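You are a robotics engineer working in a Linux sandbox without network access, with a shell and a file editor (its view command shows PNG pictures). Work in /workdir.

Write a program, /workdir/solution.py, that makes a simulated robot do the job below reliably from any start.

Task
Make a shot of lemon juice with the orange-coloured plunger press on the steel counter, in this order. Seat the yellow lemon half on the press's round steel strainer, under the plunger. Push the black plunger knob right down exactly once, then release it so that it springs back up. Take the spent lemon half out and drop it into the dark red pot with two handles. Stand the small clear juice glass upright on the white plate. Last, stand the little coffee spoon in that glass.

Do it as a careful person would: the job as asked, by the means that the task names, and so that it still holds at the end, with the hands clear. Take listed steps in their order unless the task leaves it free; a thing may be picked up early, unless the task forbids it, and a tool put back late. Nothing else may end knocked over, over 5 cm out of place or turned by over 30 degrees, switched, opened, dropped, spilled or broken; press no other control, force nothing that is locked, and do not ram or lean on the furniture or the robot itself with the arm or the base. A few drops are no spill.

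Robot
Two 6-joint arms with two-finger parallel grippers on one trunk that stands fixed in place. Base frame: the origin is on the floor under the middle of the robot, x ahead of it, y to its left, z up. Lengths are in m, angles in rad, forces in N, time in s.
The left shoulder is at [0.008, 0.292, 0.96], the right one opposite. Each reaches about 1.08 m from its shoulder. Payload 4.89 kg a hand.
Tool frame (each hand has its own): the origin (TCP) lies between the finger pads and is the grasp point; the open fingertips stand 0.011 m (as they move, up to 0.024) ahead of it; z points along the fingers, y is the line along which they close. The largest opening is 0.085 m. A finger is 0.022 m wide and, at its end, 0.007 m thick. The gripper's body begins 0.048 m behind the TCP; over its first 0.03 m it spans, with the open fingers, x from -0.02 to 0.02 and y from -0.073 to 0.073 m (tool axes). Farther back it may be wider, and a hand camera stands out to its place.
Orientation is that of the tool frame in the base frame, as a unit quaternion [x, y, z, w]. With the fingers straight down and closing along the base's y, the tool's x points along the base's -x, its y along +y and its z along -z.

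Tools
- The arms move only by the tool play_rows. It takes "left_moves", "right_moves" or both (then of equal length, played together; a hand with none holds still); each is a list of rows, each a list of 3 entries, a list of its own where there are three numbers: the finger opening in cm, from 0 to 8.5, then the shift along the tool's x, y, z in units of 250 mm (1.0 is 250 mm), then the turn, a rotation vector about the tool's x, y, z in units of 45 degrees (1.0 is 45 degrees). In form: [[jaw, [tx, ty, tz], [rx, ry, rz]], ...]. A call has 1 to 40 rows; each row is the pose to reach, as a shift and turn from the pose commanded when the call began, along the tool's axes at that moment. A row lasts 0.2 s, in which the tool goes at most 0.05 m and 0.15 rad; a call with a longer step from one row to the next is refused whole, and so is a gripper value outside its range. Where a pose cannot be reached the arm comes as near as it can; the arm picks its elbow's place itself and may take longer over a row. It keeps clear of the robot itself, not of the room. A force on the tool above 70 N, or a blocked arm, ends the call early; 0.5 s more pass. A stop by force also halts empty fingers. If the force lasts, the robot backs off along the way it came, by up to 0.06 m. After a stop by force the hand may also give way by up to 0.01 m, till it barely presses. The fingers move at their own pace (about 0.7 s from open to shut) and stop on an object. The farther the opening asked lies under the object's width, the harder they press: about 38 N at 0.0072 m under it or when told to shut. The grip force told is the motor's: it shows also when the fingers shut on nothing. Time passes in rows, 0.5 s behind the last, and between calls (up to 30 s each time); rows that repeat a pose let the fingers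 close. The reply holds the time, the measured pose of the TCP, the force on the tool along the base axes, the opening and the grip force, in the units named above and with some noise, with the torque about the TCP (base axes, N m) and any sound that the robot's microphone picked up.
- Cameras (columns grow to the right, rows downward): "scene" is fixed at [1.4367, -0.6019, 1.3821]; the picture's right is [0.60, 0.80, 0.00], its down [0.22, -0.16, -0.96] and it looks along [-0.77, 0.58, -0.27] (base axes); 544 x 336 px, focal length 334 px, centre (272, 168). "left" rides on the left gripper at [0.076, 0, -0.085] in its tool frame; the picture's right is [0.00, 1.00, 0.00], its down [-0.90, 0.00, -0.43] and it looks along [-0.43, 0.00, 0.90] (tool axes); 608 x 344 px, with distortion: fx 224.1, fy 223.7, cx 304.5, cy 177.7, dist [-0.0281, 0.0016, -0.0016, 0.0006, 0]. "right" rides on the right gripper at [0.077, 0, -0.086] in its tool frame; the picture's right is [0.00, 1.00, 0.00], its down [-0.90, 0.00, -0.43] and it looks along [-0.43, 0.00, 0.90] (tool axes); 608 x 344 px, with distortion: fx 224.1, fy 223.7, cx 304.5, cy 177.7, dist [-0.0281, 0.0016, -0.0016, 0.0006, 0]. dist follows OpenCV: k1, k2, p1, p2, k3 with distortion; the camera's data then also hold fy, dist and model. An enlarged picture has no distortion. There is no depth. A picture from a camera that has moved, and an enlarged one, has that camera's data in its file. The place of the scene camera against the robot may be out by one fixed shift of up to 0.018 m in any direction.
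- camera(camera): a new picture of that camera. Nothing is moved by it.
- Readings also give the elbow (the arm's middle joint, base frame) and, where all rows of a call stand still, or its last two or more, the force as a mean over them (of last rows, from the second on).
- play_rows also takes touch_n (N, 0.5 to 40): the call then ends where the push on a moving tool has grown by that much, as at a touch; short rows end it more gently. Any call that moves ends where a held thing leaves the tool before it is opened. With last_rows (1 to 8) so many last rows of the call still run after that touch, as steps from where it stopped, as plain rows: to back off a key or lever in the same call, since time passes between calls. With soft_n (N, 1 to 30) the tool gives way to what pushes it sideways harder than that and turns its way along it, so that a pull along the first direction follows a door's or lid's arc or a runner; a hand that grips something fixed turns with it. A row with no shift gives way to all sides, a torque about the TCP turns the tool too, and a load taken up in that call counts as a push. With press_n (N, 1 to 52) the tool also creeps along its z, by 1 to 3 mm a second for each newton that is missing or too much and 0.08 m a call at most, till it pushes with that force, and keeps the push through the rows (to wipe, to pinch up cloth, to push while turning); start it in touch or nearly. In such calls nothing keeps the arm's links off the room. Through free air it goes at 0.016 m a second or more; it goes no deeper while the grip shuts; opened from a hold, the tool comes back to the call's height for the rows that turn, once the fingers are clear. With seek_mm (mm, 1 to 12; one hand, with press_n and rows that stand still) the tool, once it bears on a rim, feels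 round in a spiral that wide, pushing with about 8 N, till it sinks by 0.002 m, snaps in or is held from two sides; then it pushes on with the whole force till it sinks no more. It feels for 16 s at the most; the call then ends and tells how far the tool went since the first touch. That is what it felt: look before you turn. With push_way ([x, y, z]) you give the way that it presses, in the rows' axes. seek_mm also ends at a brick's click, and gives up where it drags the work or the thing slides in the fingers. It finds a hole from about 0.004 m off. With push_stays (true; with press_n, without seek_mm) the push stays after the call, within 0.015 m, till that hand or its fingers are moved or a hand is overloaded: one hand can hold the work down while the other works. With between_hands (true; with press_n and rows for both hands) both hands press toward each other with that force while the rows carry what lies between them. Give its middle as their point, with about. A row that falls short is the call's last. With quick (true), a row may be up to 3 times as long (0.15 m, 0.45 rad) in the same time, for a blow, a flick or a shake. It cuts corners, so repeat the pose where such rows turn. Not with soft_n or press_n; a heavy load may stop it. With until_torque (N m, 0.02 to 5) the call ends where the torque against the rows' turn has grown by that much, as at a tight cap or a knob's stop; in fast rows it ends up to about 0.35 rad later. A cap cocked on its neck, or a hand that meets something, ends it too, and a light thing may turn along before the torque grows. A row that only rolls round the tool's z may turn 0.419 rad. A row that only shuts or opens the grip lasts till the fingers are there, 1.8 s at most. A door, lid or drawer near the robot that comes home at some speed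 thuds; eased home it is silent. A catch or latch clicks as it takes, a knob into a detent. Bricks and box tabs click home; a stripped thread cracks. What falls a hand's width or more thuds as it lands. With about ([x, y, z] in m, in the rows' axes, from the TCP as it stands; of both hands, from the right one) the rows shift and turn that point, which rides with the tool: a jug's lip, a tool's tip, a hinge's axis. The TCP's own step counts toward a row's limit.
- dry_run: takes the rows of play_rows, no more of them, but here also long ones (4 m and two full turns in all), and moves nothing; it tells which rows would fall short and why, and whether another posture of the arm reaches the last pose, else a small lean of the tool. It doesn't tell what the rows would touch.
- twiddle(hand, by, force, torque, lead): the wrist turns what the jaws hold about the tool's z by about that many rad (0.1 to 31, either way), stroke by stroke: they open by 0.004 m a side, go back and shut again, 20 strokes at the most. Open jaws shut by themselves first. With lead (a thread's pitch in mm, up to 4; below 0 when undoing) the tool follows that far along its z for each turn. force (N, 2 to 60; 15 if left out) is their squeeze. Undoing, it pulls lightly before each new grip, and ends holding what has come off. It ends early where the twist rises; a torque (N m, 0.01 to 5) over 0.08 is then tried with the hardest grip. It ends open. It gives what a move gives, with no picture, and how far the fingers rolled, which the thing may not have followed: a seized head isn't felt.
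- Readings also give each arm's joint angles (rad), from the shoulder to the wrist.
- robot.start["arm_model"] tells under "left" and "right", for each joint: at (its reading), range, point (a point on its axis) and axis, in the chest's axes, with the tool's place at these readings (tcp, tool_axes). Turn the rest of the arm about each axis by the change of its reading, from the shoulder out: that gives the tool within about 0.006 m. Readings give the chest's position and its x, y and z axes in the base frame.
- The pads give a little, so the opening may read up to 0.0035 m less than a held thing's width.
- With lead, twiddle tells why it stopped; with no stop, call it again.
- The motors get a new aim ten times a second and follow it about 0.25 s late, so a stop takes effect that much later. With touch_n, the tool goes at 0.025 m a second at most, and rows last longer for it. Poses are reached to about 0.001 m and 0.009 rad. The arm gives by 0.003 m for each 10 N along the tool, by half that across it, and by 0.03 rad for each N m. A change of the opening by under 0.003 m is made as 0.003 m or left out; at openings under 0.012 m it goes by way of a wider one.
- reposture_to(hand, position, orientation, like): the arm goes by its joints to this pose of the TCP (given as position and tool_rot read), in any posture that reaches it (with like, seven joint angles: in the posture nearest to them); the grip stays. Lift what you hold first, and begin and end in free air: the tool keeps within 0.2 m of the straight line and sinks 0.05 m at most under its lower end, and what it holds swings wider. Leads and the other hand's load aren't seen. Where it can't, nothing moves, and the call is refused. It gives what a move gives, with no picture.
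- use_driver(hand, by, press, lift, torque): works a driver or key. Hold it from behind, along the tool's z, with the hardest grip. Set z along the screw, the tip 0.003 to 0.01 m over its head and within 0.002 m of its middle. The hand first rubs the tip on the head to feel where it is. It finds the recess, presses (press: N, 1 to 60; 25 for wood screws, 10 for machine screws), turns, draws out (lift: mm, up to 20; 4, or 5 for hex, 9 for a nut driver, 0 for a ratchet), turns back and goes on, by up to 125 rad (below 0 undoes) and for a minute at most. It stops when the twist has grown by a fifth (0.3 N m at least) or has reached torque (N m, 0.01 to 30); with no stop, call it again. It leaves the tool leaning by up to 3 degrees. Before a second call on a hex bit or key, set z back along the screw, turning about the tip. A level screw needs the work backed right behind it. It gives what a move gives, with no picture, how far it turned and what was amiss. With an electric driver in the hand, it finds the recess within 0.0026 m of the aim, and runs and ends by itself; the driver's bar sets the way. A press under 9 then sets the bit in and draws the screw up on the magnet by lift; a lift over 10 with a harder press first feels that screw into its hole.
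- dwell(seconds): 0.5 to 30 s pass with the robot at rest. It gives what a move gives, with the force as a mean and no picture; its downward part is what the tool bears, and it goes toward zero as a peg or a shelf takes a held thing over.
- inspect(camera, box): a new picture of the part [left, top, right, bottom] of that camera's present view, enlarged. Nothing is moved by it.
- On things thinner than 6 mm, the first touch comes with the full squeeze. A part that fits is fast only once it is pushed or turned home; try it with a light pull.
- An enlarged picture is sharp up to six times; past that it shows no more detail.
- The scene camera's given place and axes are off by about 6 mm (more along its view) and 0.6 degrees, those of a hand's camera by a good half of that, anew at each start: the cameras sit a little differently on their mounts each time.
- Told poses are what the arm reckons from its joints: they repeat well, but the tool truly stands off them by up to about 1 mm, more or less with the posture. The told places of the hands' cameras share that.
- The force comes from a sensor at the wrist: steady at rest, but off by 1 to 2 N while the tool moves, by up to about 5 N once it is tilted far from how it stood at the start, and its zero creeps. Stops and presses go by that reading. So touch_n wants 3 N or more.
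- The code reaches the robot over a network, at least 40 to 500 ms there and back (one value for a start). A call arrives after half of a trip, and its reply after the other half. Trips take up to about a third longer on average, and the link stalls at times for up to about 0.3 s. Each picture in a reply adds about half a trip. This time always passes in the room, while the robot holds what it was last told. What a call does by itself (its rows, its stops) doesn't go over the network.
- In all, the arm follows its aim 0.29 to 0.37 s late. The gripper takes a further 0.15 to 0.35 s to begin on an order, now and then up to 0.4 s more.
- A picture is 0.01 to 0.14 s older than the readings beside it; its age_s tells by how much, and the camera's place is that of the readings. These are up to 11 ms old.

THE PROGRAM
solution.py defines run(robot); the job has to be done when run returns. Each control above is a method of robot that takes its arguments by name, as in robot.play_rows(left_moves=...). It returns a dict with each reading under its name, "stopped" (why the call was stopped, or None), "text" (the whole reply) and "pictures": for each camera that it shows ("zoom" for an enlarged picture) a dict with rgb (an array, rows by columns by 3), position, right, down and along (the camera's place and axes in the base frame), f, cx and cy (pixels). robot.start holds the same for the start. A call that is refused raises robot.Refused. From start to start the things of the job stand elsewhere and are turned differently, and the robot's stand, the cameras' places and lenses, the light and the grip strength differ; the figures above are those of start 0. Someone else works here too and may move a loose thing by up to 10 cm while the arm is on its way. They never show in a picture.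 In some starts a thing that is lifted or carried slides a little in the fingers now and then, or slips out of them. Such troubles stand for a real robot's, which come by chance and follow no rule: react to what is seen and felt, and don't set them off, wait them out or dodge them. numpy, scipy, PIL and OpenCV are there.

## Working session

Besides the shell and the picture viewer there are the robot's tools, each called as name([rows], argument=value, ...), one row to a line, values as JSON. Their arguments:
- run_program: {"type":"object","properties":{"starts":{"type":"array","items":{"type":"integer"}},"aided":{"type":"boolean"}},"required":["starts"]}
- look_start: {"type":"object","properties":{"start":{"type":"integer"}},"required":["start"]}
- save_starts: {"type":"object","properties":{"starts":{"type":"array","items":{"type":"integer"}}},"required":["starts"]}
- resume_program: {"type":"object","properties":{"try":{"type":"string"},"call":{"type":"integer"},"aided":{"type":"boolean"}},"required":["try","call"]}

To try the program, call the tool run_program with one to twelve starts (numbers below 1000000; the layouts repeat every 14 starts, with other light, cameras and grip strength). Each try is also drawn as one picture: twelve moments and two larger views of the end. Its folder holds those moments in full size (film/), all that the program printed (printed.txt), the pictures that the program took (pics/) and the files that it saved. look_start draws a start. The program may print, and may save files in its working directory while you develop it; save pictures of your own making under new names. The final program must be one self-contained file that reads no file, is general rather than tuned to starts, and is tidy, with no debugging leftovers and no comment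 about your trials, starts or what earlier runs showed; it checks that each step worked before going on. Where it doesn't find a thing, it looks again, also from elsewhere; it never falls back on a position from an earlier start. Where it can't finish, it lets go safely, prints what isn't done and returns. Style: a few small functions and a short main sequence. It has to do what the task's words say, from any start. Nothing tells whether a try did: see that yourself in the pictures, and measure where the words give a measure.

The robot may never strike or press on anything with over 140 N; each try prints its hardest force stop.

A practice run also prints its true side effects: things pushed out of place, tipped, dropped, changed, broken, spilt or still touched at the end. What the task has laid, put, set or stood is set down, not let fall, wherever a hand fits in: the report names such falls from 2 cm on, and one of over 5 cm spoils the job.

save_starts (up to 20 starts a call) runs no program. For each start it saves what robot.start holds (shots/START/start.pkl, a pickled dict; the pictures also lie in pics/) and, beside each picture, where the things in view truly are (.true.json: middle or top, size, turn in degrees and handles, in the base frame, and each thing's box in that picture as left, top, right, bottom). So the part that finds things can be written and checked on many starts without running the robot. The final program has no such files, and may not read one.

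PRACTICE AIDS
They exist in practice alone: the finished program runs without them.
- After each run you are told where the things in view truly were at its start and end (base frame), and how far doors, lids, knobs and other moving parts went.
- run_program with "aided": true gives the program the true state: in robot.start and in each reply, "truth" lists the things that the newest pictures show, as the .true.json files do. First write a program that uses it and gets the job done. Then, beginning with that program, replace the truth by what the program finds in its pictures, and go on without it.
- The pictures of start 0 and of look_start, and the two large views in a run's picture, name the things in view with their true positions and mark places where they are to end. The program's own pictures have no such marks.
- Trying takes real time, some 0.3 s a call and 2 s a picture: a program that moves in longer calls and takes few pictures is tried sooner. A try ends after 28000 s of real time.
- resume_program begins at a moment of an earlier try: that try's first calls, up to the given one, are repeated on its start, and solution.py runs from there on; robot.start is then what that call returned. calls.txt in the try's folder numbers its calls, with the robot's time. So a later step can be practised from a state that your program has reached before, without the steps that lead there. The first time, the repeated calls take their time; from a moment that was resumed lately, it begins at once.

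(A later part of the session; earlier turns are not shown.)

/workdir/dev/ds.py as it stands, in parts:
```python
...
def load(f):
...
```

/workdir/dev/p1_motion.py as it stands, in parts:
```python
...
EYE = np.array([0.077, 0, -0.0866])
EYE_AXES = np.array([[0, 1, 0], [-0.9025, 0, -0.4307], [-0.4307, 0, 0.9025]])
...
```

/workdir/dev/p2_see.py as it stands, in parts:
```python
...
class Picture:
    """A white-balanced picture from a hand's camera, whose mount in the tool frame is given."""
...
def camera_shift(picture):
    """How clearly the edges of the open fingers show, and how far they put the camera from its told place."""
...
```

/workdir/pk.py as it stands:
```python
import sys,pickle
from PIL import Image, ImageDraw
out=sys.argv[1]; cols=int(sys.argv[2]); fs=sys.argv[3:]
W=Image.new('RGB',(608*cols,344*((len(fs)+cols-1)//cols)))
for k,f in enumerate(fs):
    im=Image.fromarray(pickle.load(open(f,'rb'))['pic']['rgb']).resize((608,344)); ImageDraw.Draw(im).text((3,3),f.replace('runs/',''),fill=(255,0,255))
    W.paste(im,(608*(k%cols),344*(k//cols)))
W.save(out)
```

resume_program(try="016_start3", call=127, aided=true)

```text
start 3: the program ran to its end; ended at 302 s after 70 calls; force stops 0; side effects: none; picture: runs/019_start3/film.png
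truly, at the start (base frame, m): lemon half middle [0.807, -0.172, 0.902], turned 69.0 degrees; citrus press strainer top [0.83, -0.01, 1.034], turned 90.0 degrees; citrus press plunger middle [0.83, -0.01, 1.193], slid to -0.0 (shut 0.0, open 0.086); enamel pot middle [0.764, 0.302, 0.94], turned 142.0 degrees; small glass middle [0.83, -0.01, 0.942], turned -90.0 degrees; serving platter middle [0.793, -0.209, 0.894], turned 69.0 degrees; coffee spoon middle [0.702, -0.476, 0.885], turned 128.0 degrees
truly, at the end (base frame, m): lemon half middle [0.83, -0.009, 1.046], turned 50.0 degrees; citrus press strainer top [0.83, -0.01, 1.034], turned 90.0 degrees; citrus press plunger middle [0.83, -0.01, 1.193], slid to -0.0 (shut 0.0, open 0.086); enamel pot middle [0.764, 0.302, 0.94], turned 142.0 degrees; small glass middle [0.83, -0.01, 0.942], turned -90.0 degrees; serving platter middle [0.793, -0.209, 0.894], turned 69.0 degrees; coffee spoon middle [0.702, -0.476, 0.885], turned 128.0 degrees; napkin drawer middle [0.756, 0.059, 0.695], slid to 0.0 (shut 0.0, open 0.4); brava sauce pump head middle [1.11, -0.25, 1.113], slid to -0.0 (shut 0.0, open 0.03)
truly, parts that move: citrus press plunger slides from 0 (shut) to 86 (open) mm: -0 at the start, -0 to -0 on the way, -0 at the end; napkin drawer slides from 0 (shut) to 400 (open) mm: 0 at the start, 0 to 0 on the way, 0 at the end; brava sauce pump head slides from 0 (shut) to 30 (open) mm: -0 at the start, -0 to -0 on the way, -0 at the end
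trial -10 31 2 2 0.02 [0.827, -0.012, 1.046] 0 49.0
  grip t=216.0 z=1.0571 F=[-1.1 -2.4  2.2] w=0.0421 g=35.3 
  lift t=217.6 z=1.0678 F=[-0.9 -2.4 -1.2] w=0.0403 g=36.9 
  held [0.832, -0.011, 1.056] 0 48.0 [1.043, 1.07]
trial -10 31 -3 1 0.02 [0.832, -0.01, 1.046] 0 48.0
  grip t=224.1 z=1.0554 F=[-0.9 -2.   1.3] w=0.04 g=43.5 
  lift t=225.9 z=1.0676 F=[-0.2 -2.4 -1.3] w=0.0372 g=43.3 
  held [0.832, -0.01, 1.059] 1 47.0 [1.045, 1.073]
trial -10 31 7 1 0.02 [0.831, -0.01, 1.046] 1 48.0
  grip t=233.1 z=1.0556 F=[-0.9 -2.4  1. ] w=0.0359 g=44.0 
  lift t=235.7 z=1.0685 F=[-0.7 -2.  -0.7] w=0.0359 g=43.6 
  held [0.832, -0.011, 1.059] 3 48.0 [1.044, 1.075]
trial -10 31 1 4 0.02 [0.831, -0.011, 1.046] 1 47.0
  grip t=243.5 z=1.0580 F=[-0.2 -2.1 -0.2] w=0.0348 g=44.0 
  lift t=245.4 z=1.0715 F=[-1.  -2.3 -1.4] w=0.0348 g=44.0 
  held [0.83, -0.01, 1.059] 2 46.0 [1.045, 1.074]
trial -10 31 1 0 0.02 [0.831, -0.011, 1.046] 1 47.0
  grip t=251.7 z=1.0553 F=[-1.  -1.6  2.4] w=0.0372 g=44.0 
  lift t=253.4 z=1.0663 F=[-0.9 -2.2 -1.6] w=0.0372 g=44.0 
  held [0.831, -0.012, 1.057] 3 47.0 [1.041, 1.072]
trial -10 31 0 7 0.02 [0.83, -0.01, 1.046] 1 47.0
  grip t=260.2 z=1.0607 F=[-0.6 -1.8 -1.3] w=0.0325 g=43.9 
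  lift t=262.2 z=1.0742 F=[-0.8 -1.9 -0.8] w=0.0325 g=44.0 
  held [0.83, -0.011, 1.06] 1 47.0 [1.045, 1.074]
trial 10 15 3 1 0.02 [0.831, -0.009, 1.046] 1 47.0
  grip t=269.5 z=1.0514 F=[-1.6 -3.5  0.4] w=0.0372 g=43.6 
  lift t=271.3 z=1.0637 F=[-1.7 -2.9 -1.1] w=0.0372 g=43.9 
  held [0.832, -0.01, 1.058] 1 48.0 [1.044, 1.073]
trial 10 15 -3 1 0.02 [0.831, -0.01, 1.046] 1 49.0
  grip t=278.3 z=1.0511 F=[-0.7 -3.3 -0.6] w=0.0377 g=44.2 
  lift t=280.9 z=1.0648 F=[-1.3 -2.6 -1.3] w=0.0377 g=44.0 
  held [0.831, -0.011, 1.06] 1 49.0 [1.046, 1.075]
trial 10 15 3 3 0.02 [0.831, -0.011, 1.046] 1 49.0
  grip t=287.8 z=1.0533 F=[-1.2 -3.1 -1.1] w=0.0359 g=43.3 
  lift t=289.5 z=1.0660 F=[-2.6 -2.9 -1.6] w=0.0359 g=43.4 
  held [0.832, -0.01, 1.059] 1 48.0 [1.045, 1.073]
trial 10 15 8 2 0.02 [0.831, -0.01, 1.046] 1 49.0
  grip t=296.4 z=1.0520 F=[-1.2 -2.4 -0.6] w=0.0359 g=44.1 
  lift t=298.1 z=1.0650 F=[-1.1 -3.5 -1.4] w=0.0359 g=43.7 
  held [0.83, -0.01, 1.06] 1 49.0 [1.046, 1.074]
```

```bash
cat /workdir/runs/019*/printed.txt
```

```text
trial -10 31 2 2 0.02 [0.827, -0.012, 1.046] 0 49.0
  grip t=216.0 z=1.0571 F=[-1.1 -2.4  2.2] w=0.0421 g=35.3 
  lift t=217.6 z=1.0678 F=[-0.9 -2.4 -1.2] w=0.0403 g=36.9 
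  held [0.832, -0.011, 1.056] 0 48.0 [1.043, 1.07]
trial -10 31 -3 1 0.02 [0.832, -0.01, 1.046] 0 48.0
  grip t=224.1 z=1.0554 F=[-0.9 -2.   1.3] w=0.04 g=43.5 
  lift t=225.9 z=1.0676 F=[-0.2 -2.4 -1.3] w=0.0372 g=43.3 
  held [0.832, -0.01, 1.059] 1 47.0 [1.045, 1.073]
trial -10 31 7 1 0.02 [0.831, -0.01, 1.046] 1 48.0
  grip t=233.1 z=1.0556 F=[-0.9 -2.4  1. ] w=0.0359 g=44.0 
  lift t=235.7 z=1.0685 F=[-0.7 -2.  -0.7] w=0.0359 g=43.6 
  held [0.832, -0.011, 1.059] 3 48.0 [1.044, 1.075]
trial -10 31 1 4 0.02 [0.831, -0.011, 1.046] 1 47.0
  grip t=243.5 z=1.0580 F=[-0.2 -2.1 -0.2] w=0.0348 g=44.0 
  lift t=245.4 z=1.0715 F=[-1.  -2.3 -1.4] w=0.0348 g=44.0 
  held [0.83, -0.01, 1.059] 2 46.0 [1.045, 1.074]
trial -10 31 1 0 0.02 [0.831, -0.011, 1.046] 1 47.0
  grip t=251.7 z=1.0553 F=[-1.  -1.6  2.4] w=0.0372 g=44.0 
  lift t=253.4 z=1.0663 F=[-0.9 -2.2 -1.6] w=0.0372 g=44.0 
  held [0.831, -0.012, 1.057] 3 47.0 [1.041, 1.072]
trial -10 31 0 7 0.02 [0.83, -0.01, 1.046] 1 47.0
  grip t=260.2 z=1.0607 F=[-0.6 -1.8 -1.3] w=0.0325 g=43.9 
  lift t=262.2 z=1.0742 F=[-0.8 -1.9 -0.8] w=0.0325 g=44.0 
  held [0.83, -0.011, 1.06] 1 47.0 [1.045, 1.074]
trial 10 15 3 1 0.02 [0.831, -0.009, 1.046] 1 47.0
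  grip t=269.5 z=1.0514 F=[-1.6 -3.5  0.4] w=0.0372 g=43.6 
  lift t=271.3 z=1.0637 F=[-1.7 -2.9 -1.1] w=0.0372 g=43.9 
  held [0.832, -0.01, 1.058] 1 48.0 [1.044, 1.073]
trial 10 15 -3 1 0.02 [0.831, -0.01, 1.046] 1 49.0
  grip t=278.3 z=1.0511 F=[-0.7 -3.3 -0.6] w=0.0377 g=44.2 
  lift t=280.9 z=1.0648 F=[-1.3 -2.6 -1.3] w=0.0377 g=44.0 
  held [0.831, -0.011, 1.06] 1 49.0 [1.046, 1.075]
trial 10 15 3 3 0.02 [0.831, -0.011, 1.046] 1 49.0
  grip t=287.8 z=1.0533 F=[-1.2 -3.1 -1.1] w=0.0359 g=43.3 
  lift t=289.5 z=1.0660 F=[-2.6 -2.9 -1.6] w=0.0359 g=43.4 
  held [0.832, -0.01, 1.059] 1 48.0 [1.045, 1.073]
trial 10 15 8 2 0.02 [0.831, -0.01, 1.046] 1 49.0
  grip t=296.4 z=1.0520 F=[-1.2 -2.4 -0.6] w=0.0359 g=44.1 
  lift t=298.1 z=1.0650 F=[-1.1 -3.5 -1.4] w=0.0359 g=43.7 
  held [0.83, -0.01, 1.06] 1 49.0 [1.046, 1.074]
```

```bash
cd /workdir && sed -n 48,125p runs/015_start0/printed.txt | cut -c1-190; sed -n 40,56p runs/012_start0/printed.txt | cut -c1-190;  sed -n 143,157p runs/012_start0/printed.txt | cut -c1-190
```

```text
travel 0 [0.067 0.2  ]
  t=91.1 right p=[ 0.6747 -0.3513  1.1379] err=[0.2 0.5 0.5] F=[1.6 0.7 0.3] w=0.0744 g=0.1   
  t=95.1 right p=[ 0.7027 -0.2305  0.9915] err=[ 0.1 -0.6 -0.6] F=[2.1 0.5 1. ] w=0.0744 g=0.0   
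  t=96.1 right p=[ 0.7034 -0.2299  0.9927] err=[ 0.8 -0.   0.6] F=[1.5 0.4 0.6] w=0.0744 g=0.1   
PIC 9 lemon right [0.744, -0.206, 0.902] 0 -83.0 True
  t=97.4 right p=[ 0.7222 -0.2177  0.9643] err=[-1.2  0.2 -0.8] F=[2.  0.7 0.3] w=0.0744 g=0.1   
  t=99.2 right p=[ 0.738  -0.2098  0.9472] err=[0.7 0.1 0.1] F=[2.  1.  0.5] w=0.0741 g=0.1 {'touch_n': 6}  
  t=102.4 right p=[ 0.7375 -0.2098  0.9123] err=[0.2 0.1 0.2] F=[2.1 1.2 0.7] w=0.0744 g=0.0 {'touch_n': 3}  
  t=104.6 right p=[ 0.7375 -0.2099  0.9124] err=[ 0.  -0.1  0.1] F=[2.  1.1 0.3] w=0.052 g=13.1   
  t=106.6 right p=[ 0.7368 -0.2096  0.9471] err=[-0.5  0.3 -0. ] F=[ 2.5  1.  -0.1] w=0.052 g=13.5   
  t=108.2 right p=[ 0.7027 -0.2303  1.003 ] err=[  0.1  -0.4 -69. ] F=[ 2.7  1.  -0.2] w=0.0476 g=0.0  stopped in row 5 (right hand): the held thing left the tool; the commanded pose is now 
seat the lemon: stopped in row 5 (right hand): the held thing left the tool
  t=113.4 right p=[ 0.6336 -0.2706  1.0731] err=[ 0.  -0.1  0. ] F=[2.3 1.2 0.1] w=0.0476 g=0.1 {'touch_n': 10}  
travel 0 [0.16  0.315]
  t=118.7 right p=[ 0.5746 -0.3871  1.2219] err=[-0.1  0.1 -0.2] F=[1.9 0.3 0. ] w=0.0853 g=0.0   
  t=122.3 right p=[ 0.4699 -0.4     1.3   ] err=[-0.1  0.  -0. ] F=[ 1.8  0.7 -0.1] w=0.0853 g=0.1   
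  t=123.2 right p=[ 0.4698 -0.3999  1.3   ] err=[-0.2  0.1  0. ] F=[1.8 0.6 0.1] w=0.0853 g=0.1   
PIC 10 lemon right [0.731, -0.212, 0.902] 0 -95.0 True
plan ('right', False, [20.0, 40.0]) 0.63 [0.011 0.113]
travel 0 [0.066 0.213]
  t=129.8 right p=[ 0.6635 -0.3561  1.1341] err=[-0.7 -0.8 -1.8] F=[2.  0.1 0.8] w=0.0744 g=0.0   
  t=134.0 right p=[ 0.6858 -0.2282  0.9922] err=[-0.3  0.1  0.1] F=[2.3 0.7 0. ] w=0.0744 g=0.0   
  t=135.0 right p=[ 0.6867 -0.2287  0.992 ] err=[ 0.6 -0.4 -0.1] F=[2.6 0.8 0.7] w=0.0744 g=0.1   
PIC 11 lemon right [0.731, -0.212, 0.902] 0 -95.0 True
  t=136.3 right p=[ 0.7086 -0.2196  0.9652] err=[-0.1  0.5  0.1] F=[1.7 0.3 0.1] w=0.0744 g=0.2   
  t=138.1 right p=[ 0.7235 -0.2155  0.9474] err=[-0.2 -0.8  0.3] F=[2.4 0.3 0.1] w=0.0744 g=0.1 {'touch_n': 6}  
  t=141.4 right p=[ 0.7243 -0.2142  0.9137] err=[0.6 0.5 1.6] F=[2.7 0.5 1.5] w=0.0744 g=0.3 {'touch_n': 3} stopped in row 12 (right hand): the force on the tool changed by as much as was as
  t=142.4 right p=[ 0.7243 -0.2145  0.9159] err=[ 0.  -0.3  0.2] F=[2.3 0.3 0.5] w=0.0744 g=0.1   
  t=144.6 right p=[ 0.7242 -0.2145  0.9159] err=[-0.1  0.   0. ] F=[2.2 0.2 0.2] w=0.0504 g=8.3   
  t=146.6 right p=[ 0.7242 -0.2145  0.9158] err=[ 0.   0.  -0.1] F=[2.3 0.3 0.2] w=0.0489 g=19.9   
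  t=148.6 right p=[ 0.7231 -0.2146  0.9466] err=[-0.6  0.1 -0.5] F=[2.2 0.2 0.3] w=0.0489 g=19.6   
  t=150.9 right p=[ 0.6863 -0.228   1.0723] err=[0.2 0.3 0.3] F=[ 2.5  0.4 -0.4] w=0.0489 g=20.9   
  t=153.7 right p=[ 0.8015 -0.0239  1.0721] err=[-33.8 -26.4   0.1] F=[1.7 1.3 0.6] w=0.0445 g=0.0  stopped in row 11 (right hand): the held thing left the tool; the commanded pose is now th
seat the lemon: stopped in row 11 (right hand): the held thing left the tool
  t=158.8 right p=[ 0.7366 -0.0785  1.1343] err=[ 0.2  0.5 -0. ] F=[2.1 1.3 0. ] w=0.0445 g=0.0 {'touch_n': 10}  
travel 0 [0.149 0.25 ]
  t=164.2 right p=[ 0.6374 -0.3324  1.2606] err=[ 0.4 -0.2 -0.1] F=[ 2.   0.6 -0.6] w=0.0848 g=0.2   
  t=168.2 right p=[ 0.47   -0.4004  1.2999] err=[ 0.  -0.4 -0.1] F=[ 2.   0.1 -0.1] w=0.0848 g=0.1   
  t=169.1 right p=[ 0.4701 -0.4003  1.3   ] err=[ 0.1 -0.3  0. ] F=[ 1.8  0.2 -0.4] w=0.0848 g=0.0   
PIC 12 lemon right [0.79, -0.04, 0.906] 29 -76.0 True
plan ('left', False, [-40.0, -30.0]) 1.17 [0.007 0.033]
travel 1 [0.044 0.077]
  t=175.8 left p=[0.5589 0.2271 1.2569] err=[ 0.2 -0.1  0.5] F=[-2.9  2.   0.5] w=0.0741 g=0.0   
  t=181.0 left p=[0.6209 0.03   1.1657] err=[-0.6 -0.6  0.6] F=[-3.7  2.5  1.1] w=0.0741 g=0.0   
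  t=184.6 left p=[ 0.7536 -0.0089  0.9793] err=[0.2 0.4 0.2] F=[-3.3  2.3  1.1] w=0.0741 g=0.0   
  t=185.6 left p=[ 0.754  -0.0097  0.9789] err=[ 0.6 -0.4 -0.2] F=[-3.3  2.3  1.2] w=0.0741 g=0.0   
PIC 13 lemon left [0.79, -0.04, 0.906] 29 -76.0 True
  t=186.9 left p=[ 0.7719 -0.0247  0.9529] err=[0.1 0.  0.8] F=[-3.6  2.9  1.2] w=0.0741 g=0.0   
  t=188.7 left p=[ 0.7834 -0.0352  0.9332] err=[-0.7 -0.2 -0.9] F=[-3.2  2.7  1.4] w=0.0741 g=0.1 {'touch_n': 6}  
  t=190.4 left p=[ 0.7835 -0.035   0.9249] err=[-0.6  0.  25.8] F=[-3.5  1.8  2.2] w=0.0741 g=0.1 {'touch_n': 3} stopped in row 5 (left hand): the force on the tool changed by as much as was
  t=191.4 left p=[ 0.7833 -0.035   0.9269] err=[-0.2  0.  -0. ] F=[-3.3  2.3  1. ] w=0.0741 g=0.0   
  t=193.4 left p=[ 0.7836 -0.0348  0.9271] err=[0.3 0.2 0.2] F=[-3.1  2.3  0.8] w=0.0481 g=0.1   
  t=195.0 left p=[ 0.7836 -0.0348  0.9271] err=[0. 0. 0.] F=[-3.5  2.3  1.1] w=0.0439 g=0.0   
  t=196.6 left p=[ 0.7836 -0.0348  0.9271] err=[0. 0. 0.] F=[-3.4  2.3  1. ] w=0.04 g=0.0   
  t=197.7 left p=[ 0.7845 -0.0357  0.9342] err=[ 0.4 -0.7  0.1] F=[-3.5  2.5  0.7] w=0.04 g=0.0   
  t=200.3 left p=[ 0.7536 -0.009   1.0716] err=[ 0.2  0.3 -0.4] F=[-3.   2.5  0.7] w=0.04 g=0.0   
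seat the lemon: the lemon is not in the fingers
  t=205.5 left p=[0.6927 0.0421 1.1416] err=[ 0.2 -0.1 -0.3] F=[-3.5  2.2  1. ] w=0.04 g=0.2 {'touch_n': 10}  
travel 0 [0.107 0.231]
  t=210.8 left p=[0.6123 0.3217 1.2606] err=[ 0.2  1.  -0.3] F=[-2.3  1.4  0.4] w=0.0853 g=0.1   
  t=214.6 left p=[0.4692 0.3995 1.2997] err=[-0.8 -0.5 -0.3] F=[-2.4  0.9  0. ] w=0.0853 g=0.1   
  t=215.6 left p=[0.4699 0.4005 1.2998] err=[-0.1  0.5 -0.2] F=[-2.2  0.9  0.2] w=0.0853 g=0.0   
Not done: seat the lemon
Not done: push the plunger
Not done: drop the lemon into the pot
Not done: stand the glass on the plate
Not done: stand the spoon in the glass
travel 1 0.035
  t=66.6 right p=[ 0.7125 -0.2123  0.9928] err=[ 0.9 -0.4  0.7] F=[1.4 1.4 0.9] w=0.0767 g=0.1   
  t=67.6 right p=[ 0.7112 -0.2122  0.9918] err=[-0.4 -0.3 -0.3] F=[1.6 1.5 0.7] w=0.0767 g=0.1   
PIC lemon-ready [('lemon ', [0.753, -0.188, 0.902], 0, None), ('citrus', [0.88, 0.04, 1.193], None, -0.0), ('small ', [0.88, 0.041, 0.942], 0, None), ('coffee', [0.716, -0.408, 0.885], 0, No
  t=69.0 right p=[ 0.7467 -0.1918  0.9469] err=[ 0.4  0.1 -0.2] F=[2.2 0.8 0.8] w=0.0767 g=0.1   
  t=72.1 right p=[ 0.7465 -0.1921  0.9127] err=[ 0.2 -0.2  0.6] F=[2.  1.1 0.7] w=0.0767 g=0.1 {'touch_n': 4}  
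PIC lemon-grasp [('lemon ', [0.753, -0.188, 0.902], 0, None), ('citrus', [0.88, 0.04, 1.193], None, -0.0), ('small ', [0.88, 0.041, 0.942], 0, None), ('coffee', [0.716, -0.408, 0.885], 0, No
  t=74.3 right p=[ 0.7464 -0.192   0.9126] err=[0. 0. 0.] F=[2.3 1.2 1.1] w=0.0533 g=0.0  stopped in row 4 (right hand): the held thing left the tool; the commanded pose is now the measured 
  t=76.0 right p=[ 0.7465 -0.192   0.9625] err=[ 0.1  0.  -0.1] F=[ 1.4  0.8 -0.8] w=0.0533 g=0.0   
PIC lemon-held [('lemon ', [0.754, -0.187, 0.902], 0, None), ('citrus', [0.88, 0.04, 1.193], None, -0.0), ('small ', [0.88, 0.041, 0.942], 0, None), ('coffee', [0.716, -0.408, 0.885], 0, Non
plan right 0.0112 az 40 pitch 31 [0.872 0.034 1.056]
  t=78.9 right p=[ 0.7848 -0.0395  1.0716] err=[-0.3  0.1 -0.4] F=[1.9 0.9 0.5] w=0.0533 g=0.2   
PIC strainer-front [('lemon ', [0.754, -0.187, 0.902], 0, None), ('citrus', [0.88, 0.04, 1.193], None, -0.0), ('small ', [0.88, 0.041, 0.942], 0, None), ('coffee', [0.716, -0.408, 0.885], 0,
  t=80.3 right p=[0.8388 0.0057 1.0727] err=[0.1 0.4 0.7] F=[1.7 0.6 0.4] w=0.0533 g=0.0   
  t=82.7 right p=[0.8692 0.0303 1.0716] err=[-0.1 -0.8 -0.4] F=[1.7 0.6 0.3] w=0.0533 g=0.0 {'touch_n': 5}  
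  t=85.7 right p=[0.8726 0.0341 1.0559] err=[ 0.2  0.5 -0.1] F=[1.9 1.7 0.1] w=0.0533 g=0.1 {'touch_n': 3}  
  t=87.7 right p=[0.8726 0.0341 1.0559] err=[0. 0. 0.] F=[2.3 1.3 0.1] w=0.0744 g=0.1   
  t=237.6 right p=[ 0.6675 -0.4517  0.9632] err=[-0.1 -0.4 -0.4] F=[-0.1 -0.3  0.4] w=0.0853 g=0.1   
PIC spoon-ready [('lemon ', [0.713, -0.226, 0.902], 0, None), ('citrus', [0.88, 0.04, 1.193], None, -0.0), ('small ', [0.897, -0.166, 0.909], 88, None), ('coffee', [0.716, -0.408, 0.885], 0,
  t=239.1 right p=[ 0.6973 -0.4514  0.9156] err=[-0.3 -0.1 -0. ] F=[0.2 0.1 0.2] w=0.0299 g=0.0   
  t=242.6 right p=[ 0.698  -0.4511  0.9038] err=[0.4 0.2 4.2] F=[-0.4  0.1  0.5] w=0.0299 g=0.1 {'touch_n': 3} stopped in row 15 (right hand): the force on the tool changed by as much as was
  t=243.6 right p=[ 0.6981 -0.4509  0.9048] err=[0.1 0.2 0. ] F=[-0.2 -0.1 -0.1] w=0.0299 g=0.0   
PIC spoon-grasp [('lemon ', [0.713, -0.226, 0.902], 0, None), ('citrus', [0.88, 0.04, 1.193], None, -0.0), ('small ', [0.897, -0.166, 0.909], 88, None), ('coffee', [0.716, -0.408, 0.885], 0,
  t=246.0 right p=[ 0.6981 -0.4509  0.9048] err=[0. 0. 0.] F=[-0.2  0.  -0.5] w=0.0109 g=37.2   
  t=247.8 right p=[ 0.6673 -0.4514  0.9638] err=[-0.3 -0.1  0.2] F=[-0.3  0.2 -0.3] w=0.0109 g=37.5   
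PIC spoon-held [('lemon ', [0.713, -0.226, 0.902], 0, None), ('citrus', [0.88, 0.04, 1.193], None, -0.0), ('small ', [0.897, -0.166, 0.909], 88, None), ('coffee', [0.685, -0.408, 0.944], 0, 
plan right 0.0114 az 30 pitch 17 [ 0.848 -0.193  1.04 ]
  t=249.4 right p=[ 0.6165 -0.4519  1.0635] err=[-0.8 -0.5 -0.3] F=[-0.2  0.1 -0.9] w=0.0096 g=37.6   
travel 1 0.077
  t=251.7 right p=[ 0.7113 -0.4194  1.0647] err=[-124.5  -82.2  -18. ] F=[ 0.4 -0.6  0.2] w=0.0 g=30.0  stopped in row 9 (right hand): the held thing left the tool; the commanded pose is now
Traceback (most recent call last):
```

```bash
cd /workdir && grep "PIC.*spoon" runs/016_start2/printed.txt | cut -c1-140; ls runs/01[25]_*/*spoon*pkl runs/01[25]_*/*stood*pkl; python pk.py /tmp/m.png 3 runs/016_start2/{074,075,079,082,086,088}_spoon.pkl $(ls runs/015_*/*spoon*pkl | head -6)
```

```text
PIC 74 spoon r rng=0.59 score=2.68 at=[ 0.633 -0.615  0.88   1.728] err=  WRONG
PIC 75 spoon r rng=0.66 score=2.36 at=[ 0.865 -0.438  0.906  3.037] err=  WRONG
PIC 76 spoon r rng=0.85 score=2.45 at=[0.735 0.15  0.88  4.555] err=  WRONG
PIC 77 spoon l rng=0.59 score=2.23 at=[0.631 0.146 0.88  1.728] err=  WRONG
PIC 79 spoon r rng=0.23 score=2.30 at=[ 0.985 -0.676  0.88   3.246] err=[ 14.6 -85.2   0. ]  WRONG
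PIC 82 spoon r rng=0.19 score=1.98 at=[ 0.981 -0.676  0.88   3.194] err=[ 10.8 -85.2   0. ]  WRONG
PIC 86 spoon r rng=0.77 score=2.11 at=[ 0.946 -0.584  0.88   3.875] err=[-25.    8.2   0. ]  WRONG
PIC 88 spoon r rng=0.17 score=2.10 at=[ 0.97  -0.594  0.88   3.822] err=[-1.2 -2.4  0. ]  
PIC 92 spoon r rng=0.77 score=2.06 at=[ 0.945 -0.584  0.88   3.875] err=[-28.4  10.4   0. ]  WRONG
PIC 94 spoon r rng=0.17 score=2.24 at=[ 0.969 -0.598  0.88   3.77 ] err=[-3.6 -3.6  0. ]  
PIC 98 spoon r rng=0.77 score=2.08 at=[ 0.945 -0.583  0.88   3.875] err=[-28.6  13.8   0. ]  WRONG
PIC 100 spoon r rng=0.17 score=2.20 at=[ 0.972 -0.599  0.88   3.665] err=[-2.4 -2.4  0. ]  
PIC 104 spoon r rng=0.77 score=2.09 at=[ 0.945 -0.583  0.88   3.875] err=[-30.8  17.4   0. ]  WRONG
PIC 106 spoon r rng=0.17 score=2.51 at=[ 0.972 -0.602  0.88   3.613] err=[-3.6 -2.4  0. ]  
runs/012_start0/24_spoon-view.pkl
runs/012_start0/25_spoon-ready.pkl
runs/012_start0/26_spoon-grasp.pkl
runs/012_start0/27_spoon-held.pkl
runs/012_start8/24_spoon-view.pkl
runs/012_start8/25_spoon-ready.pkl
runs/012_start8/26_spoon-grasp.pkl
runs/012_start8/27_spoon-held.pkl
runs/012_start8/28_spoon-over.pkl
runs/012_start8/29_spoon-over-left.pkl
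runs/012_start8/30_spoon-stood.pkl
runs/012_start8/30_spoon-stood.pkl
runs/015_start1/22_spoon.pkl
runs/015_start1/23_spoon.pkl
runs/015_start1/26_stood.pkl
runs/015_start1/27_stood.pkl
runs/015_start1/28_stood.pkl
runs/015_start8/24_spoon.pkl
runs/015_start8/25_spoon.pkl
runs/015_start8/28_stood.pkl
runs/015_start8/29_stood.pkl
runs/015_start8/30_stood.pkl
```

View /tmp/m.png

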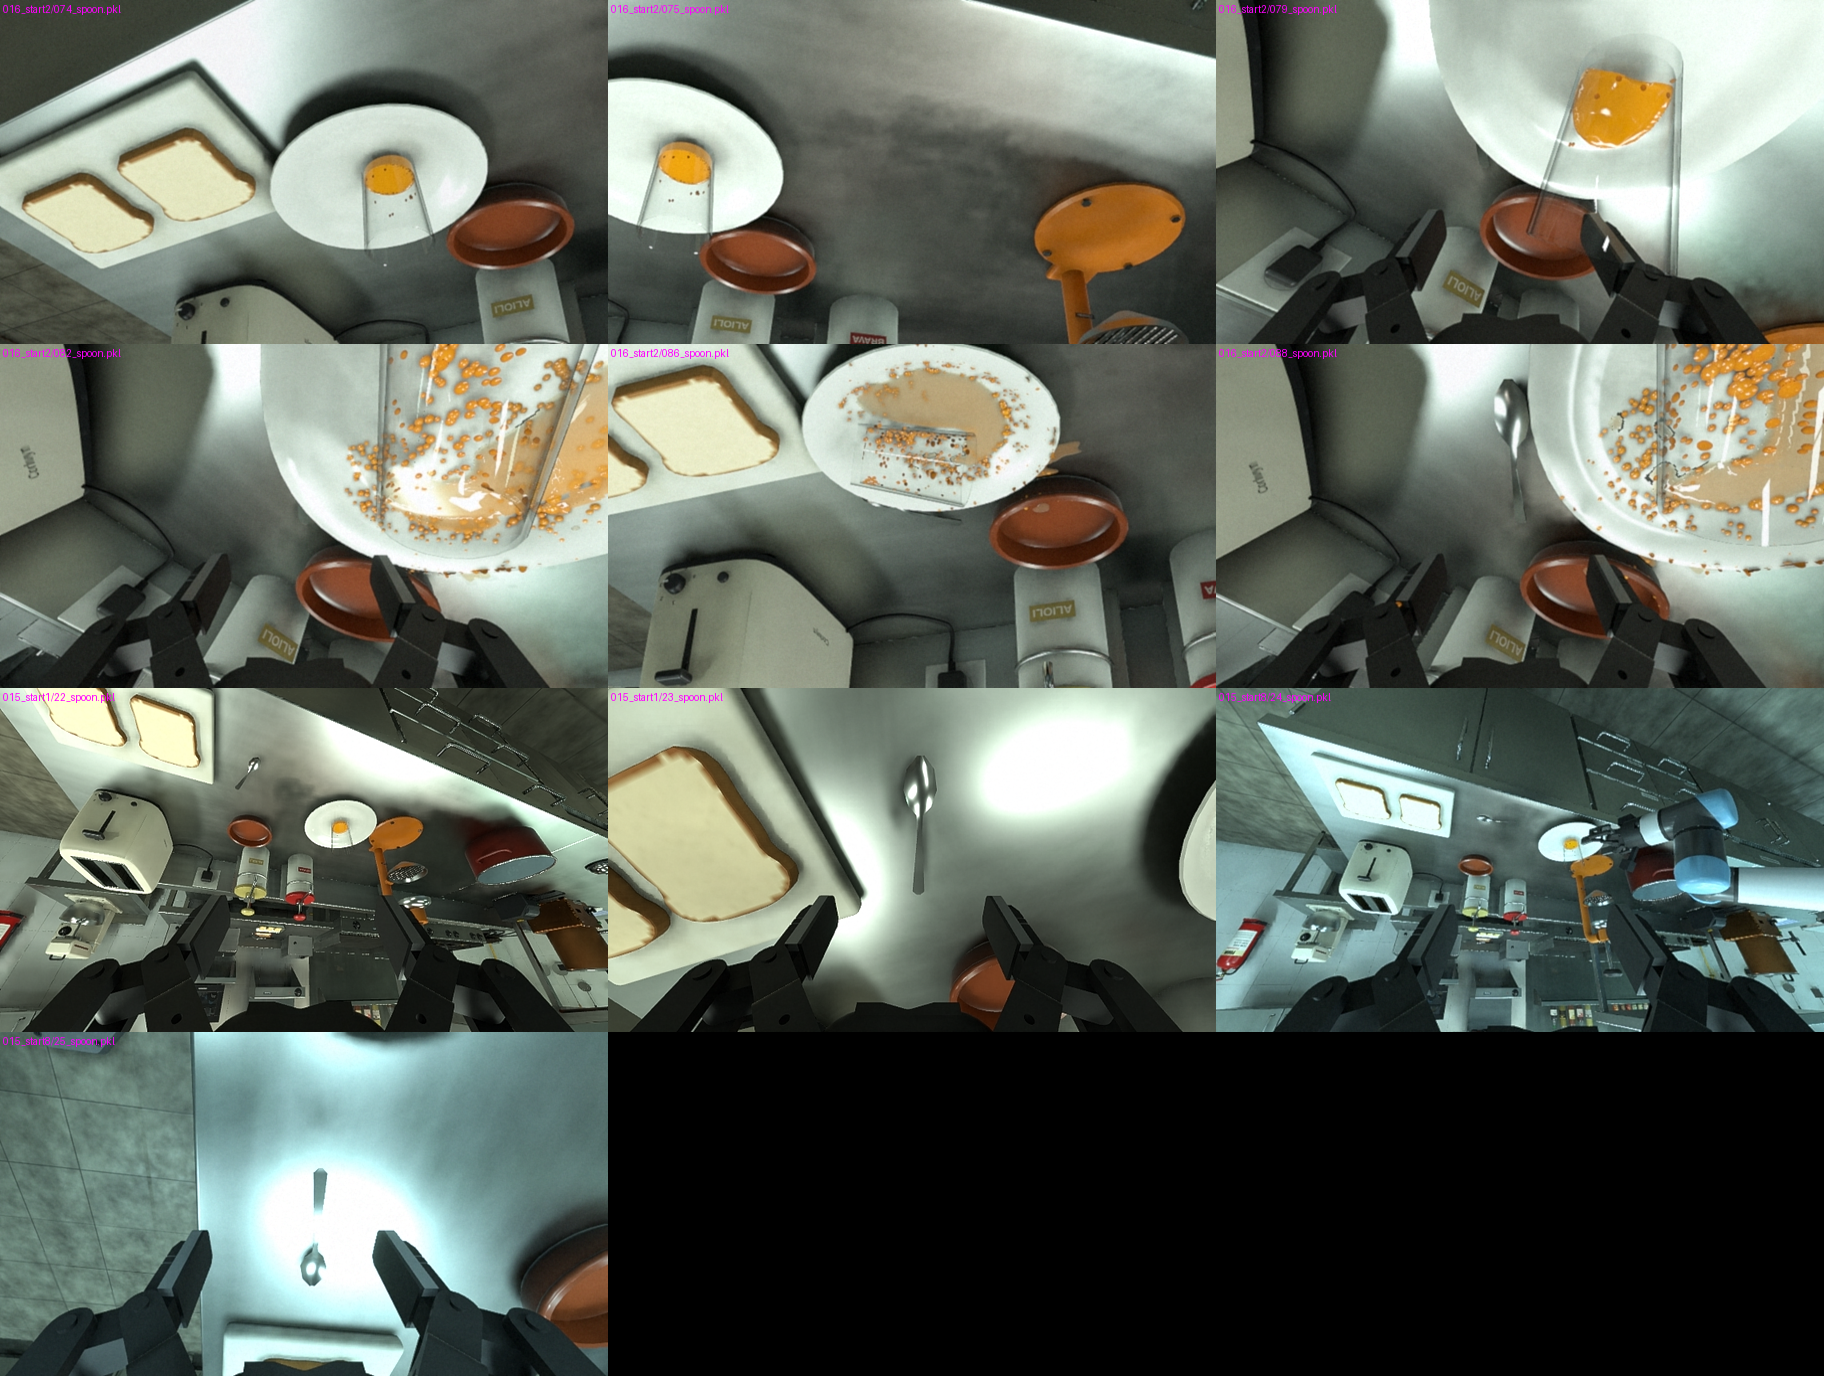

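```bash
cd /workdir && grep -h "PIC.* glass\|PIC.* press\|fingers\|^plan\|align" runs/016_start[23]/printed.txt | cut -c1-130 | head -70; python pk.py /tmp/m.png 2 runs/016_start2/017_glass.pkl runs/016_start3/017_glass.pkl runs/016_start2/001_fingers.pkl runs/016_start2/015_fingers.pkl
```

```text
PIC 1 fingers r trust=0.34 [ 3.7 -2.  -3.2]
PIC 2 fingers l trust=0.42 [-0.4  0.5 -1.8]
PIC 3 press r rng=0.73 score=0.27 at=[ 0.812 -0.727  0.892] err=  
PIC 4 press r rng=0.78 score=1.71 at=[ 0.881 -0.054  0.892] err=[1.2 5.6 0. ]  
PIC 5 press r rng=0.78 score=1.72 at=[ 0.875 -0.06   0.892] err=[-4.7 -0.   0. ]  
PIC 6 press l rng=0.72 score=0.06 at=[0.928 0.339 0.892] err=  
plan right False [ 20 -57] gaps 0.046 0.138
PIC 15 fingers r trust=0.34 [ 3.7 -2.  -3.2]
PIC 16 press r rng=0.31 score=2.06 at=[ 0.881 -0.057  0.892] err=[1.5 2.7 0. ]  
PIC 17 glass r rng=0.37 score=1.27 at=[ 0.967 -0.046  0.892] err=[ 64.6 -18.2   0. ]  WRONG
PIC 18 press r rng=0.78 score=1.74 at=[ 0.878 -0.058  0.892] err=[-2.1  1.9  0. ]  
align right [ 0.14 -0.17  0.05]
PIC 19 press l rng=0.85 score=1.56 at=[ 0.881 -0.06   0.892] err=[ 0.8 -0.1  0. ]  
align left [-0.17  0.07 -0.07]
PIC 22 glass r rng=0.81 score=1.62 at=[ 0.901 -0.026  0.892] err=[-1.1  1.6  0. ]  
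plan left True [-30  15   0] gaps 0.025 0.086
PIC 23 fingers l trust=0.56 [-0.4  0.7 -1.2]
PIC 24 glass l rng=0.25 score=1.98 at=[ 0.902 -0.03   0.892] err=[-0.2 -2.   0. ]  
PIC 25 glass l rng=0.23 score=2.22 at=[ 0.88  -0.058  0.892] err=[-1.1  0.3  0. ]  
plan right False [10 30] gaps 0.011 0.111
PIC 32 fingers r trust=0.53 [ 3.4 -0.5 -5.2]
PIC 37 glass r rng=0.78 score=1.83 at=[ 0.879 -0.058  0.892] err=[-1.5 -0.1  0. ]  
plan left False [-70 -40] gaps 0.011 0.1
PIC 39 fingers l trust=0.60 [-0.4  0.6 -1.4]
plan right False [20 15] gaps 0.032 0.169
PIC 43 glass l rng=0.85 score=2.93 at=[ 0.88  -0.054  0.892] err=[-0.6  3.8  0. ]  
PIC 46 glass r rng=0.79 score=1.91 at=[ 0.886 -0.053  0.892] err=[5.  4.7 0. ]  
plan left False [-10  10] gaps 0.013 0.069
PIC 52 fingers l trust=0.60 [-0.4  0.6 -1.4]
PIC 58 glass r rng=0.79 score=2.06 at=[ 0.884 -0.055  0.892] err=[3.4 3.  0. ]  
plan right True [10 15  0] gaps 0.016 0.086
PIC 59 fingers r trust=0.54 [ 3.3 -0.8 -5.5]
PIC 60 glass r rng=0.25 score=1.96 at=[ 0.883 -0.059  0.892] err=[ 2.3 -1.3  0. ]  
PIC 66 glass r rng=0.79 score=1.97 at=[ 0.886 -0.055  0.892] err=[3.7 4.  0. ]  
plan right True [ 10  15 -25] gaps 0.016 0.083
PIC 67 fingers r trust=0.54 [ 3.3 -0.7 -4.9]
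PIC 68 glass r rng=0.25 score=2.11 at=[ 0.885 -0.06   0.892] err=[ 2.8 -0.9  0. ]  
PIC 70 glass r rng=0.23 score=2.80 at=[ 0.863 -0.529  0.889] err=[-0.1 -0.  -1. ] tilt 4 
PIC 73 glass r rng=0.69 score=3.01 at=[ 0.863 -0.527  0.889] err=[ 0.3  1.6 -1. ] tilt 4 
plan right False [57] gaps 0.005 0.065
PIC 78 fingers r trust=0.54 [ 3.3 -0.7 -4.9]
plan right False [57] gaps -0.003 0.044
PIC 81 fingers r trust=0.54 [ 3.3 -0.7 -4.9]
stand the spoon in the glass: the spoon is not in the fingers
PIC 85 glass r rng=0.65 score=0.72 at=[ 0.839 -0.445  0.896] err=[-18.1 106.   23. ] tilt 88 MISSED
plan right False [57] gaps 0.016 0.043
PIC 87 fingers r trust=0.54 [ 3.3 -0.7 -4.9]
stand the spoon in the glass: the spoon is not in the fingers
PIC 91 glass r rng=0.64 score=0.55 at=[ 0.783 -0.581  0.897] err=[-74.4 -30.4  23.5] tilt 88 MISSED
plan right False [57] gaps 0.015 0.039
PIC 93 fingers r trust=0.54 [ 3.3 -0.7 -4.9]
stand the spoon in the glass: the spoon is not in the fingers
PIC 97 glass r rng=0.65 score=0.63 at=[ 0.834 -0.443  0.898] err=[-23.1 108.4  25.3] tilt 88 MISSED
plan right False [57] gaps 0.015 0.035
PIC 99 fingers r trust=0.54 [ 3.3 -0.7 -4.9]
stand the spoon in the glass: the spoon is not in the fingers
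PIC 103 glass r rng=0.65 score=0.72 at=[ 0.841 -0.445  0.895] err=[-16.4 106.4  22.5] tilt 88 MISSED
plan right False [57] gaps 0.015 0.029
PIC 105 fingers r trust=0.54 [ 3.3 -0.7 -4.9]
stand the spoon in the glass: the spoon is not in the fingers
PIC 1 fingers r trust=0.33 [-1.5  3.1 -3.3]
PIC 2 fingers l trust=0.39 [-1.7 -4.2 -0.7]
PIC 3 press r rng=0.67 score=0.27 at=[ 0.755 -0.68   0.892] err=  
PIC 4 press r rng=0.73 score=0.26 at=[ 0.943 -0.445  0.892] err=  
PIC 5 press r rng=0.77 score=1.60 at=[ 0.825 -0.016  0.892] err=[-5.2 -5.6  0. ]  
PIC 6 press l rng=0.52 score=0.05 at=[0.645 0.437 0.892] err=  
plan right False [ 20 -57] gaps 0.046 0.138
PIC 15 fingers r trust=0.33 [-1.5  3.1 -3.3]
PIC 16 press r rng=0.31 score=2.00 at=[ 0.827 -0.011  0.892] err=[-2.6 -1.5  0. ]  
PIC 17 glass r rng=0.30 score=2.30 at=[ 0.826 -0.012  0.892] err=[-4.2 -1.8  0. ]  
```

View /tmp/m.png

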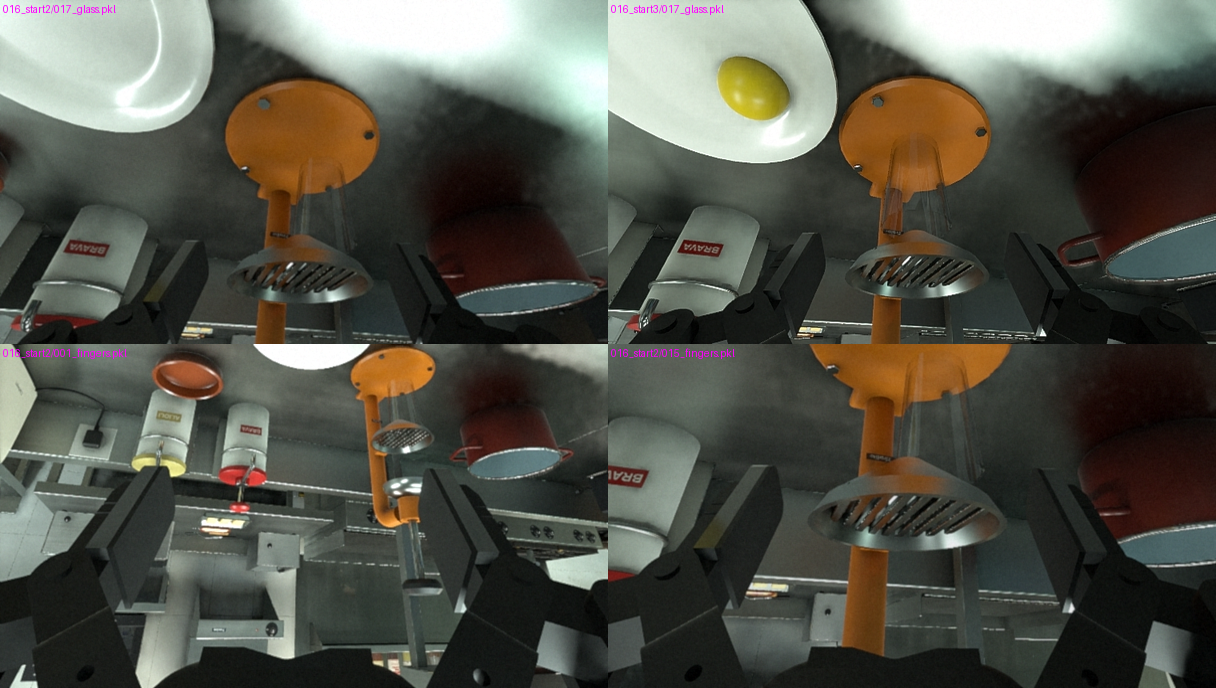

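```bash
cd /workdir && cat > /tmp/t.py <<'E'
import sys,pickle; sys.path.insert(0,'dev')
from ev import *
for i in (0,1,2,3,8):
    s=pickle.load(open(f'shots/{i}/start.pkl','rb'))
    for side in ('right','left'):
        d=dict(s['pictures'][side])
        if 'dist' in d:
            K=np.array([[d['f'],0,d['cx']-.5],[0,d['fy'],d['cy']-.5],[0,0,1]]); K2=K.copy(); K2[1,1]=d['f']
            d['rgb']=cv2.undistort(d['rgb'],K,np.array(d['dist']),None,K2)
        t,sh=camera_shift(Picture(d,EYE,EYE_AXES)); print(i,side,round(t,2),(1000*EYE_AXES@sh).round(1))
for f in sorted(glob.glob('runs/016_*/*fingers.pkl')):
    d=load(f); t,sh=camera_shift(Picture(d['pic'],EYE,EYE_AXES)); print(f,d['side'],round(t,2),(1000*EYE_AXES@sh).round(1),'pitch',round(np.degrees(np.arcsin(-d['R'][2,2]))),'cam',np.sign(d['R'][2,0]))
E
python /tmp/t.py; python pk.py /tmp/m.png 3 runs/016_start2/{002,023,032,039,059,078}_fingers.pkl; python - <<'E'
from PIL import Image
W=Image.open('/tmp/m.png'); V=Image.new('RGB',(W.width,W.height+344)); V.paste(W,(0,0))
for k,i in enumerate((2,3,8)): V.paste(Image.open(f'/workdir/shots/{i}/pics/000_right.png').crop((124,140,484,344)).resize((608,344)),(608*k,W.height))
V.save('/tmp/m.png')
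E
```

```text
0 right 0.52 [4.2 1.  4.9]
0 left 0.55 [ 2.9  1.2 -8.3]
1 right 0.5 [2.1 0.3 0.5]
1 left 0.41 [-0.4  0.1 -0.5]
2 right 0.55 [ 3.4 -0.1 -5.6]
2 left 0.53 [-0.2 -0.7  0.4]
3 right 0.52 [-1.1  3.  -2.1]
3 left 0.49 [-1.8 -4.   0.3]
8 right 0.48 [-6.  -2.3  3.3]
8 left 0.4 [ 0.7 -0.6  1.6]
runs/016_start2/001_fingers.pkl right 0.34 [ 3.7 -2.  -3.2] pitch 56 cam -1.0
runs/016_start2/002_fingers.pkl left 0.42 [-0.4  0.5 -1.8] pitch 56 cam -1.0
runs/016_start2/015_fingers.pkl right 0.29 [ 3.5 -1.3 -4.2] pitch 60 cam -1.0
runs/016_start2/023_fingers.pkl left 0.56 [-0.4  0.7 -1.2] pitch 15 cam 1.0
runs/016_start2/032_fingers.pkl right 0.53 [ 3.4 -0.5 -5.2] pitch 37 cam 1.0
runs/016_start2/039_fingers.pkl left 0.6 [-0.4  0.6 -1.4] pitch 31 cam 1.0
runs/016_start2/052_fingers.pkl left 0.46 [-0.4  0.7 -1.2] pitch 31 cam 1.0
runs/016_start2/059_fingers.pkl right 0.54 [ 3.3 -0.8 -5.5] pitch 15 cam 1.0
runs/016_start2/067_fingers.pkl right 0.54 [ 3.3 -0.7 -4.9] pitch 15 cam 1.0
runs/016_start2/078_fingers.pkl right 0.33 [ 5.  -1.4 -8.6] pitch 74 cam -1.0
runs/016_start2/081_fingers.pkl right 0.39 [ 3.4 -1.  -4.8] pitch 67 cam -1.0
runs/016_start2/087_fingers.pkl right 0.36 [ 3.4 -0.9 -4.7] pitch 67 cam -1.0
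runs/016_start2/093_fingers.pkl right 0.38 [ 3.2 -0.8 -4.3] pitch 66 cam -1.0
runs/016_start2/099_fingers.pkl right 0.41 [ 3.2 -0.7 -4.4] pitch 65 cam -1.0
runs/016_start2/105_fingers.pkl right 0.42 [ 3.4 -0.9 -4.7] pitch 64 cam -1.0
runs/016_start3/001_fingers.pkl right 0.33 [-1.5  3.1 -3.3] pitch 56 cam -1.0
runs/016_start3/002_fingers.pkl left 0.39 [-1.7 -4.2 -0.7] pitch 56 cam -1.0
runs/016_start3/015_fingers.pkl right 0.3 [-1.3  4.3 -3.5] pitch 60 cam -1.0
runs/016_start3/029_fingers.pkl right 0.61 [-1.5  4.4 -3.4] pitch 37 cam 1.0
runs/016_start3/046_fingers.pkl left 0.48 [-1.8 -3.8 -0.6] pitch 31 cam 1.0
runs/016_start3/051_fingers.pkl left 0.49 [-1.8 -3.8 -0.6] pitch 31 cam 1.0
runs/016_start3/056_fingers.pkl left 0.48 [-1.8 -4.  -0.4] pitch 31 cam 1.0
runs/016_start3/061_fingers.pkl left 0.48 [-1.8 -3.9 -0.4] pitch 31 cam 1.0
runs/016_start3/066_fingers.pkl left 0.53 [-1.8 -4.  -1. ] pitch 31 cam 1.0
```

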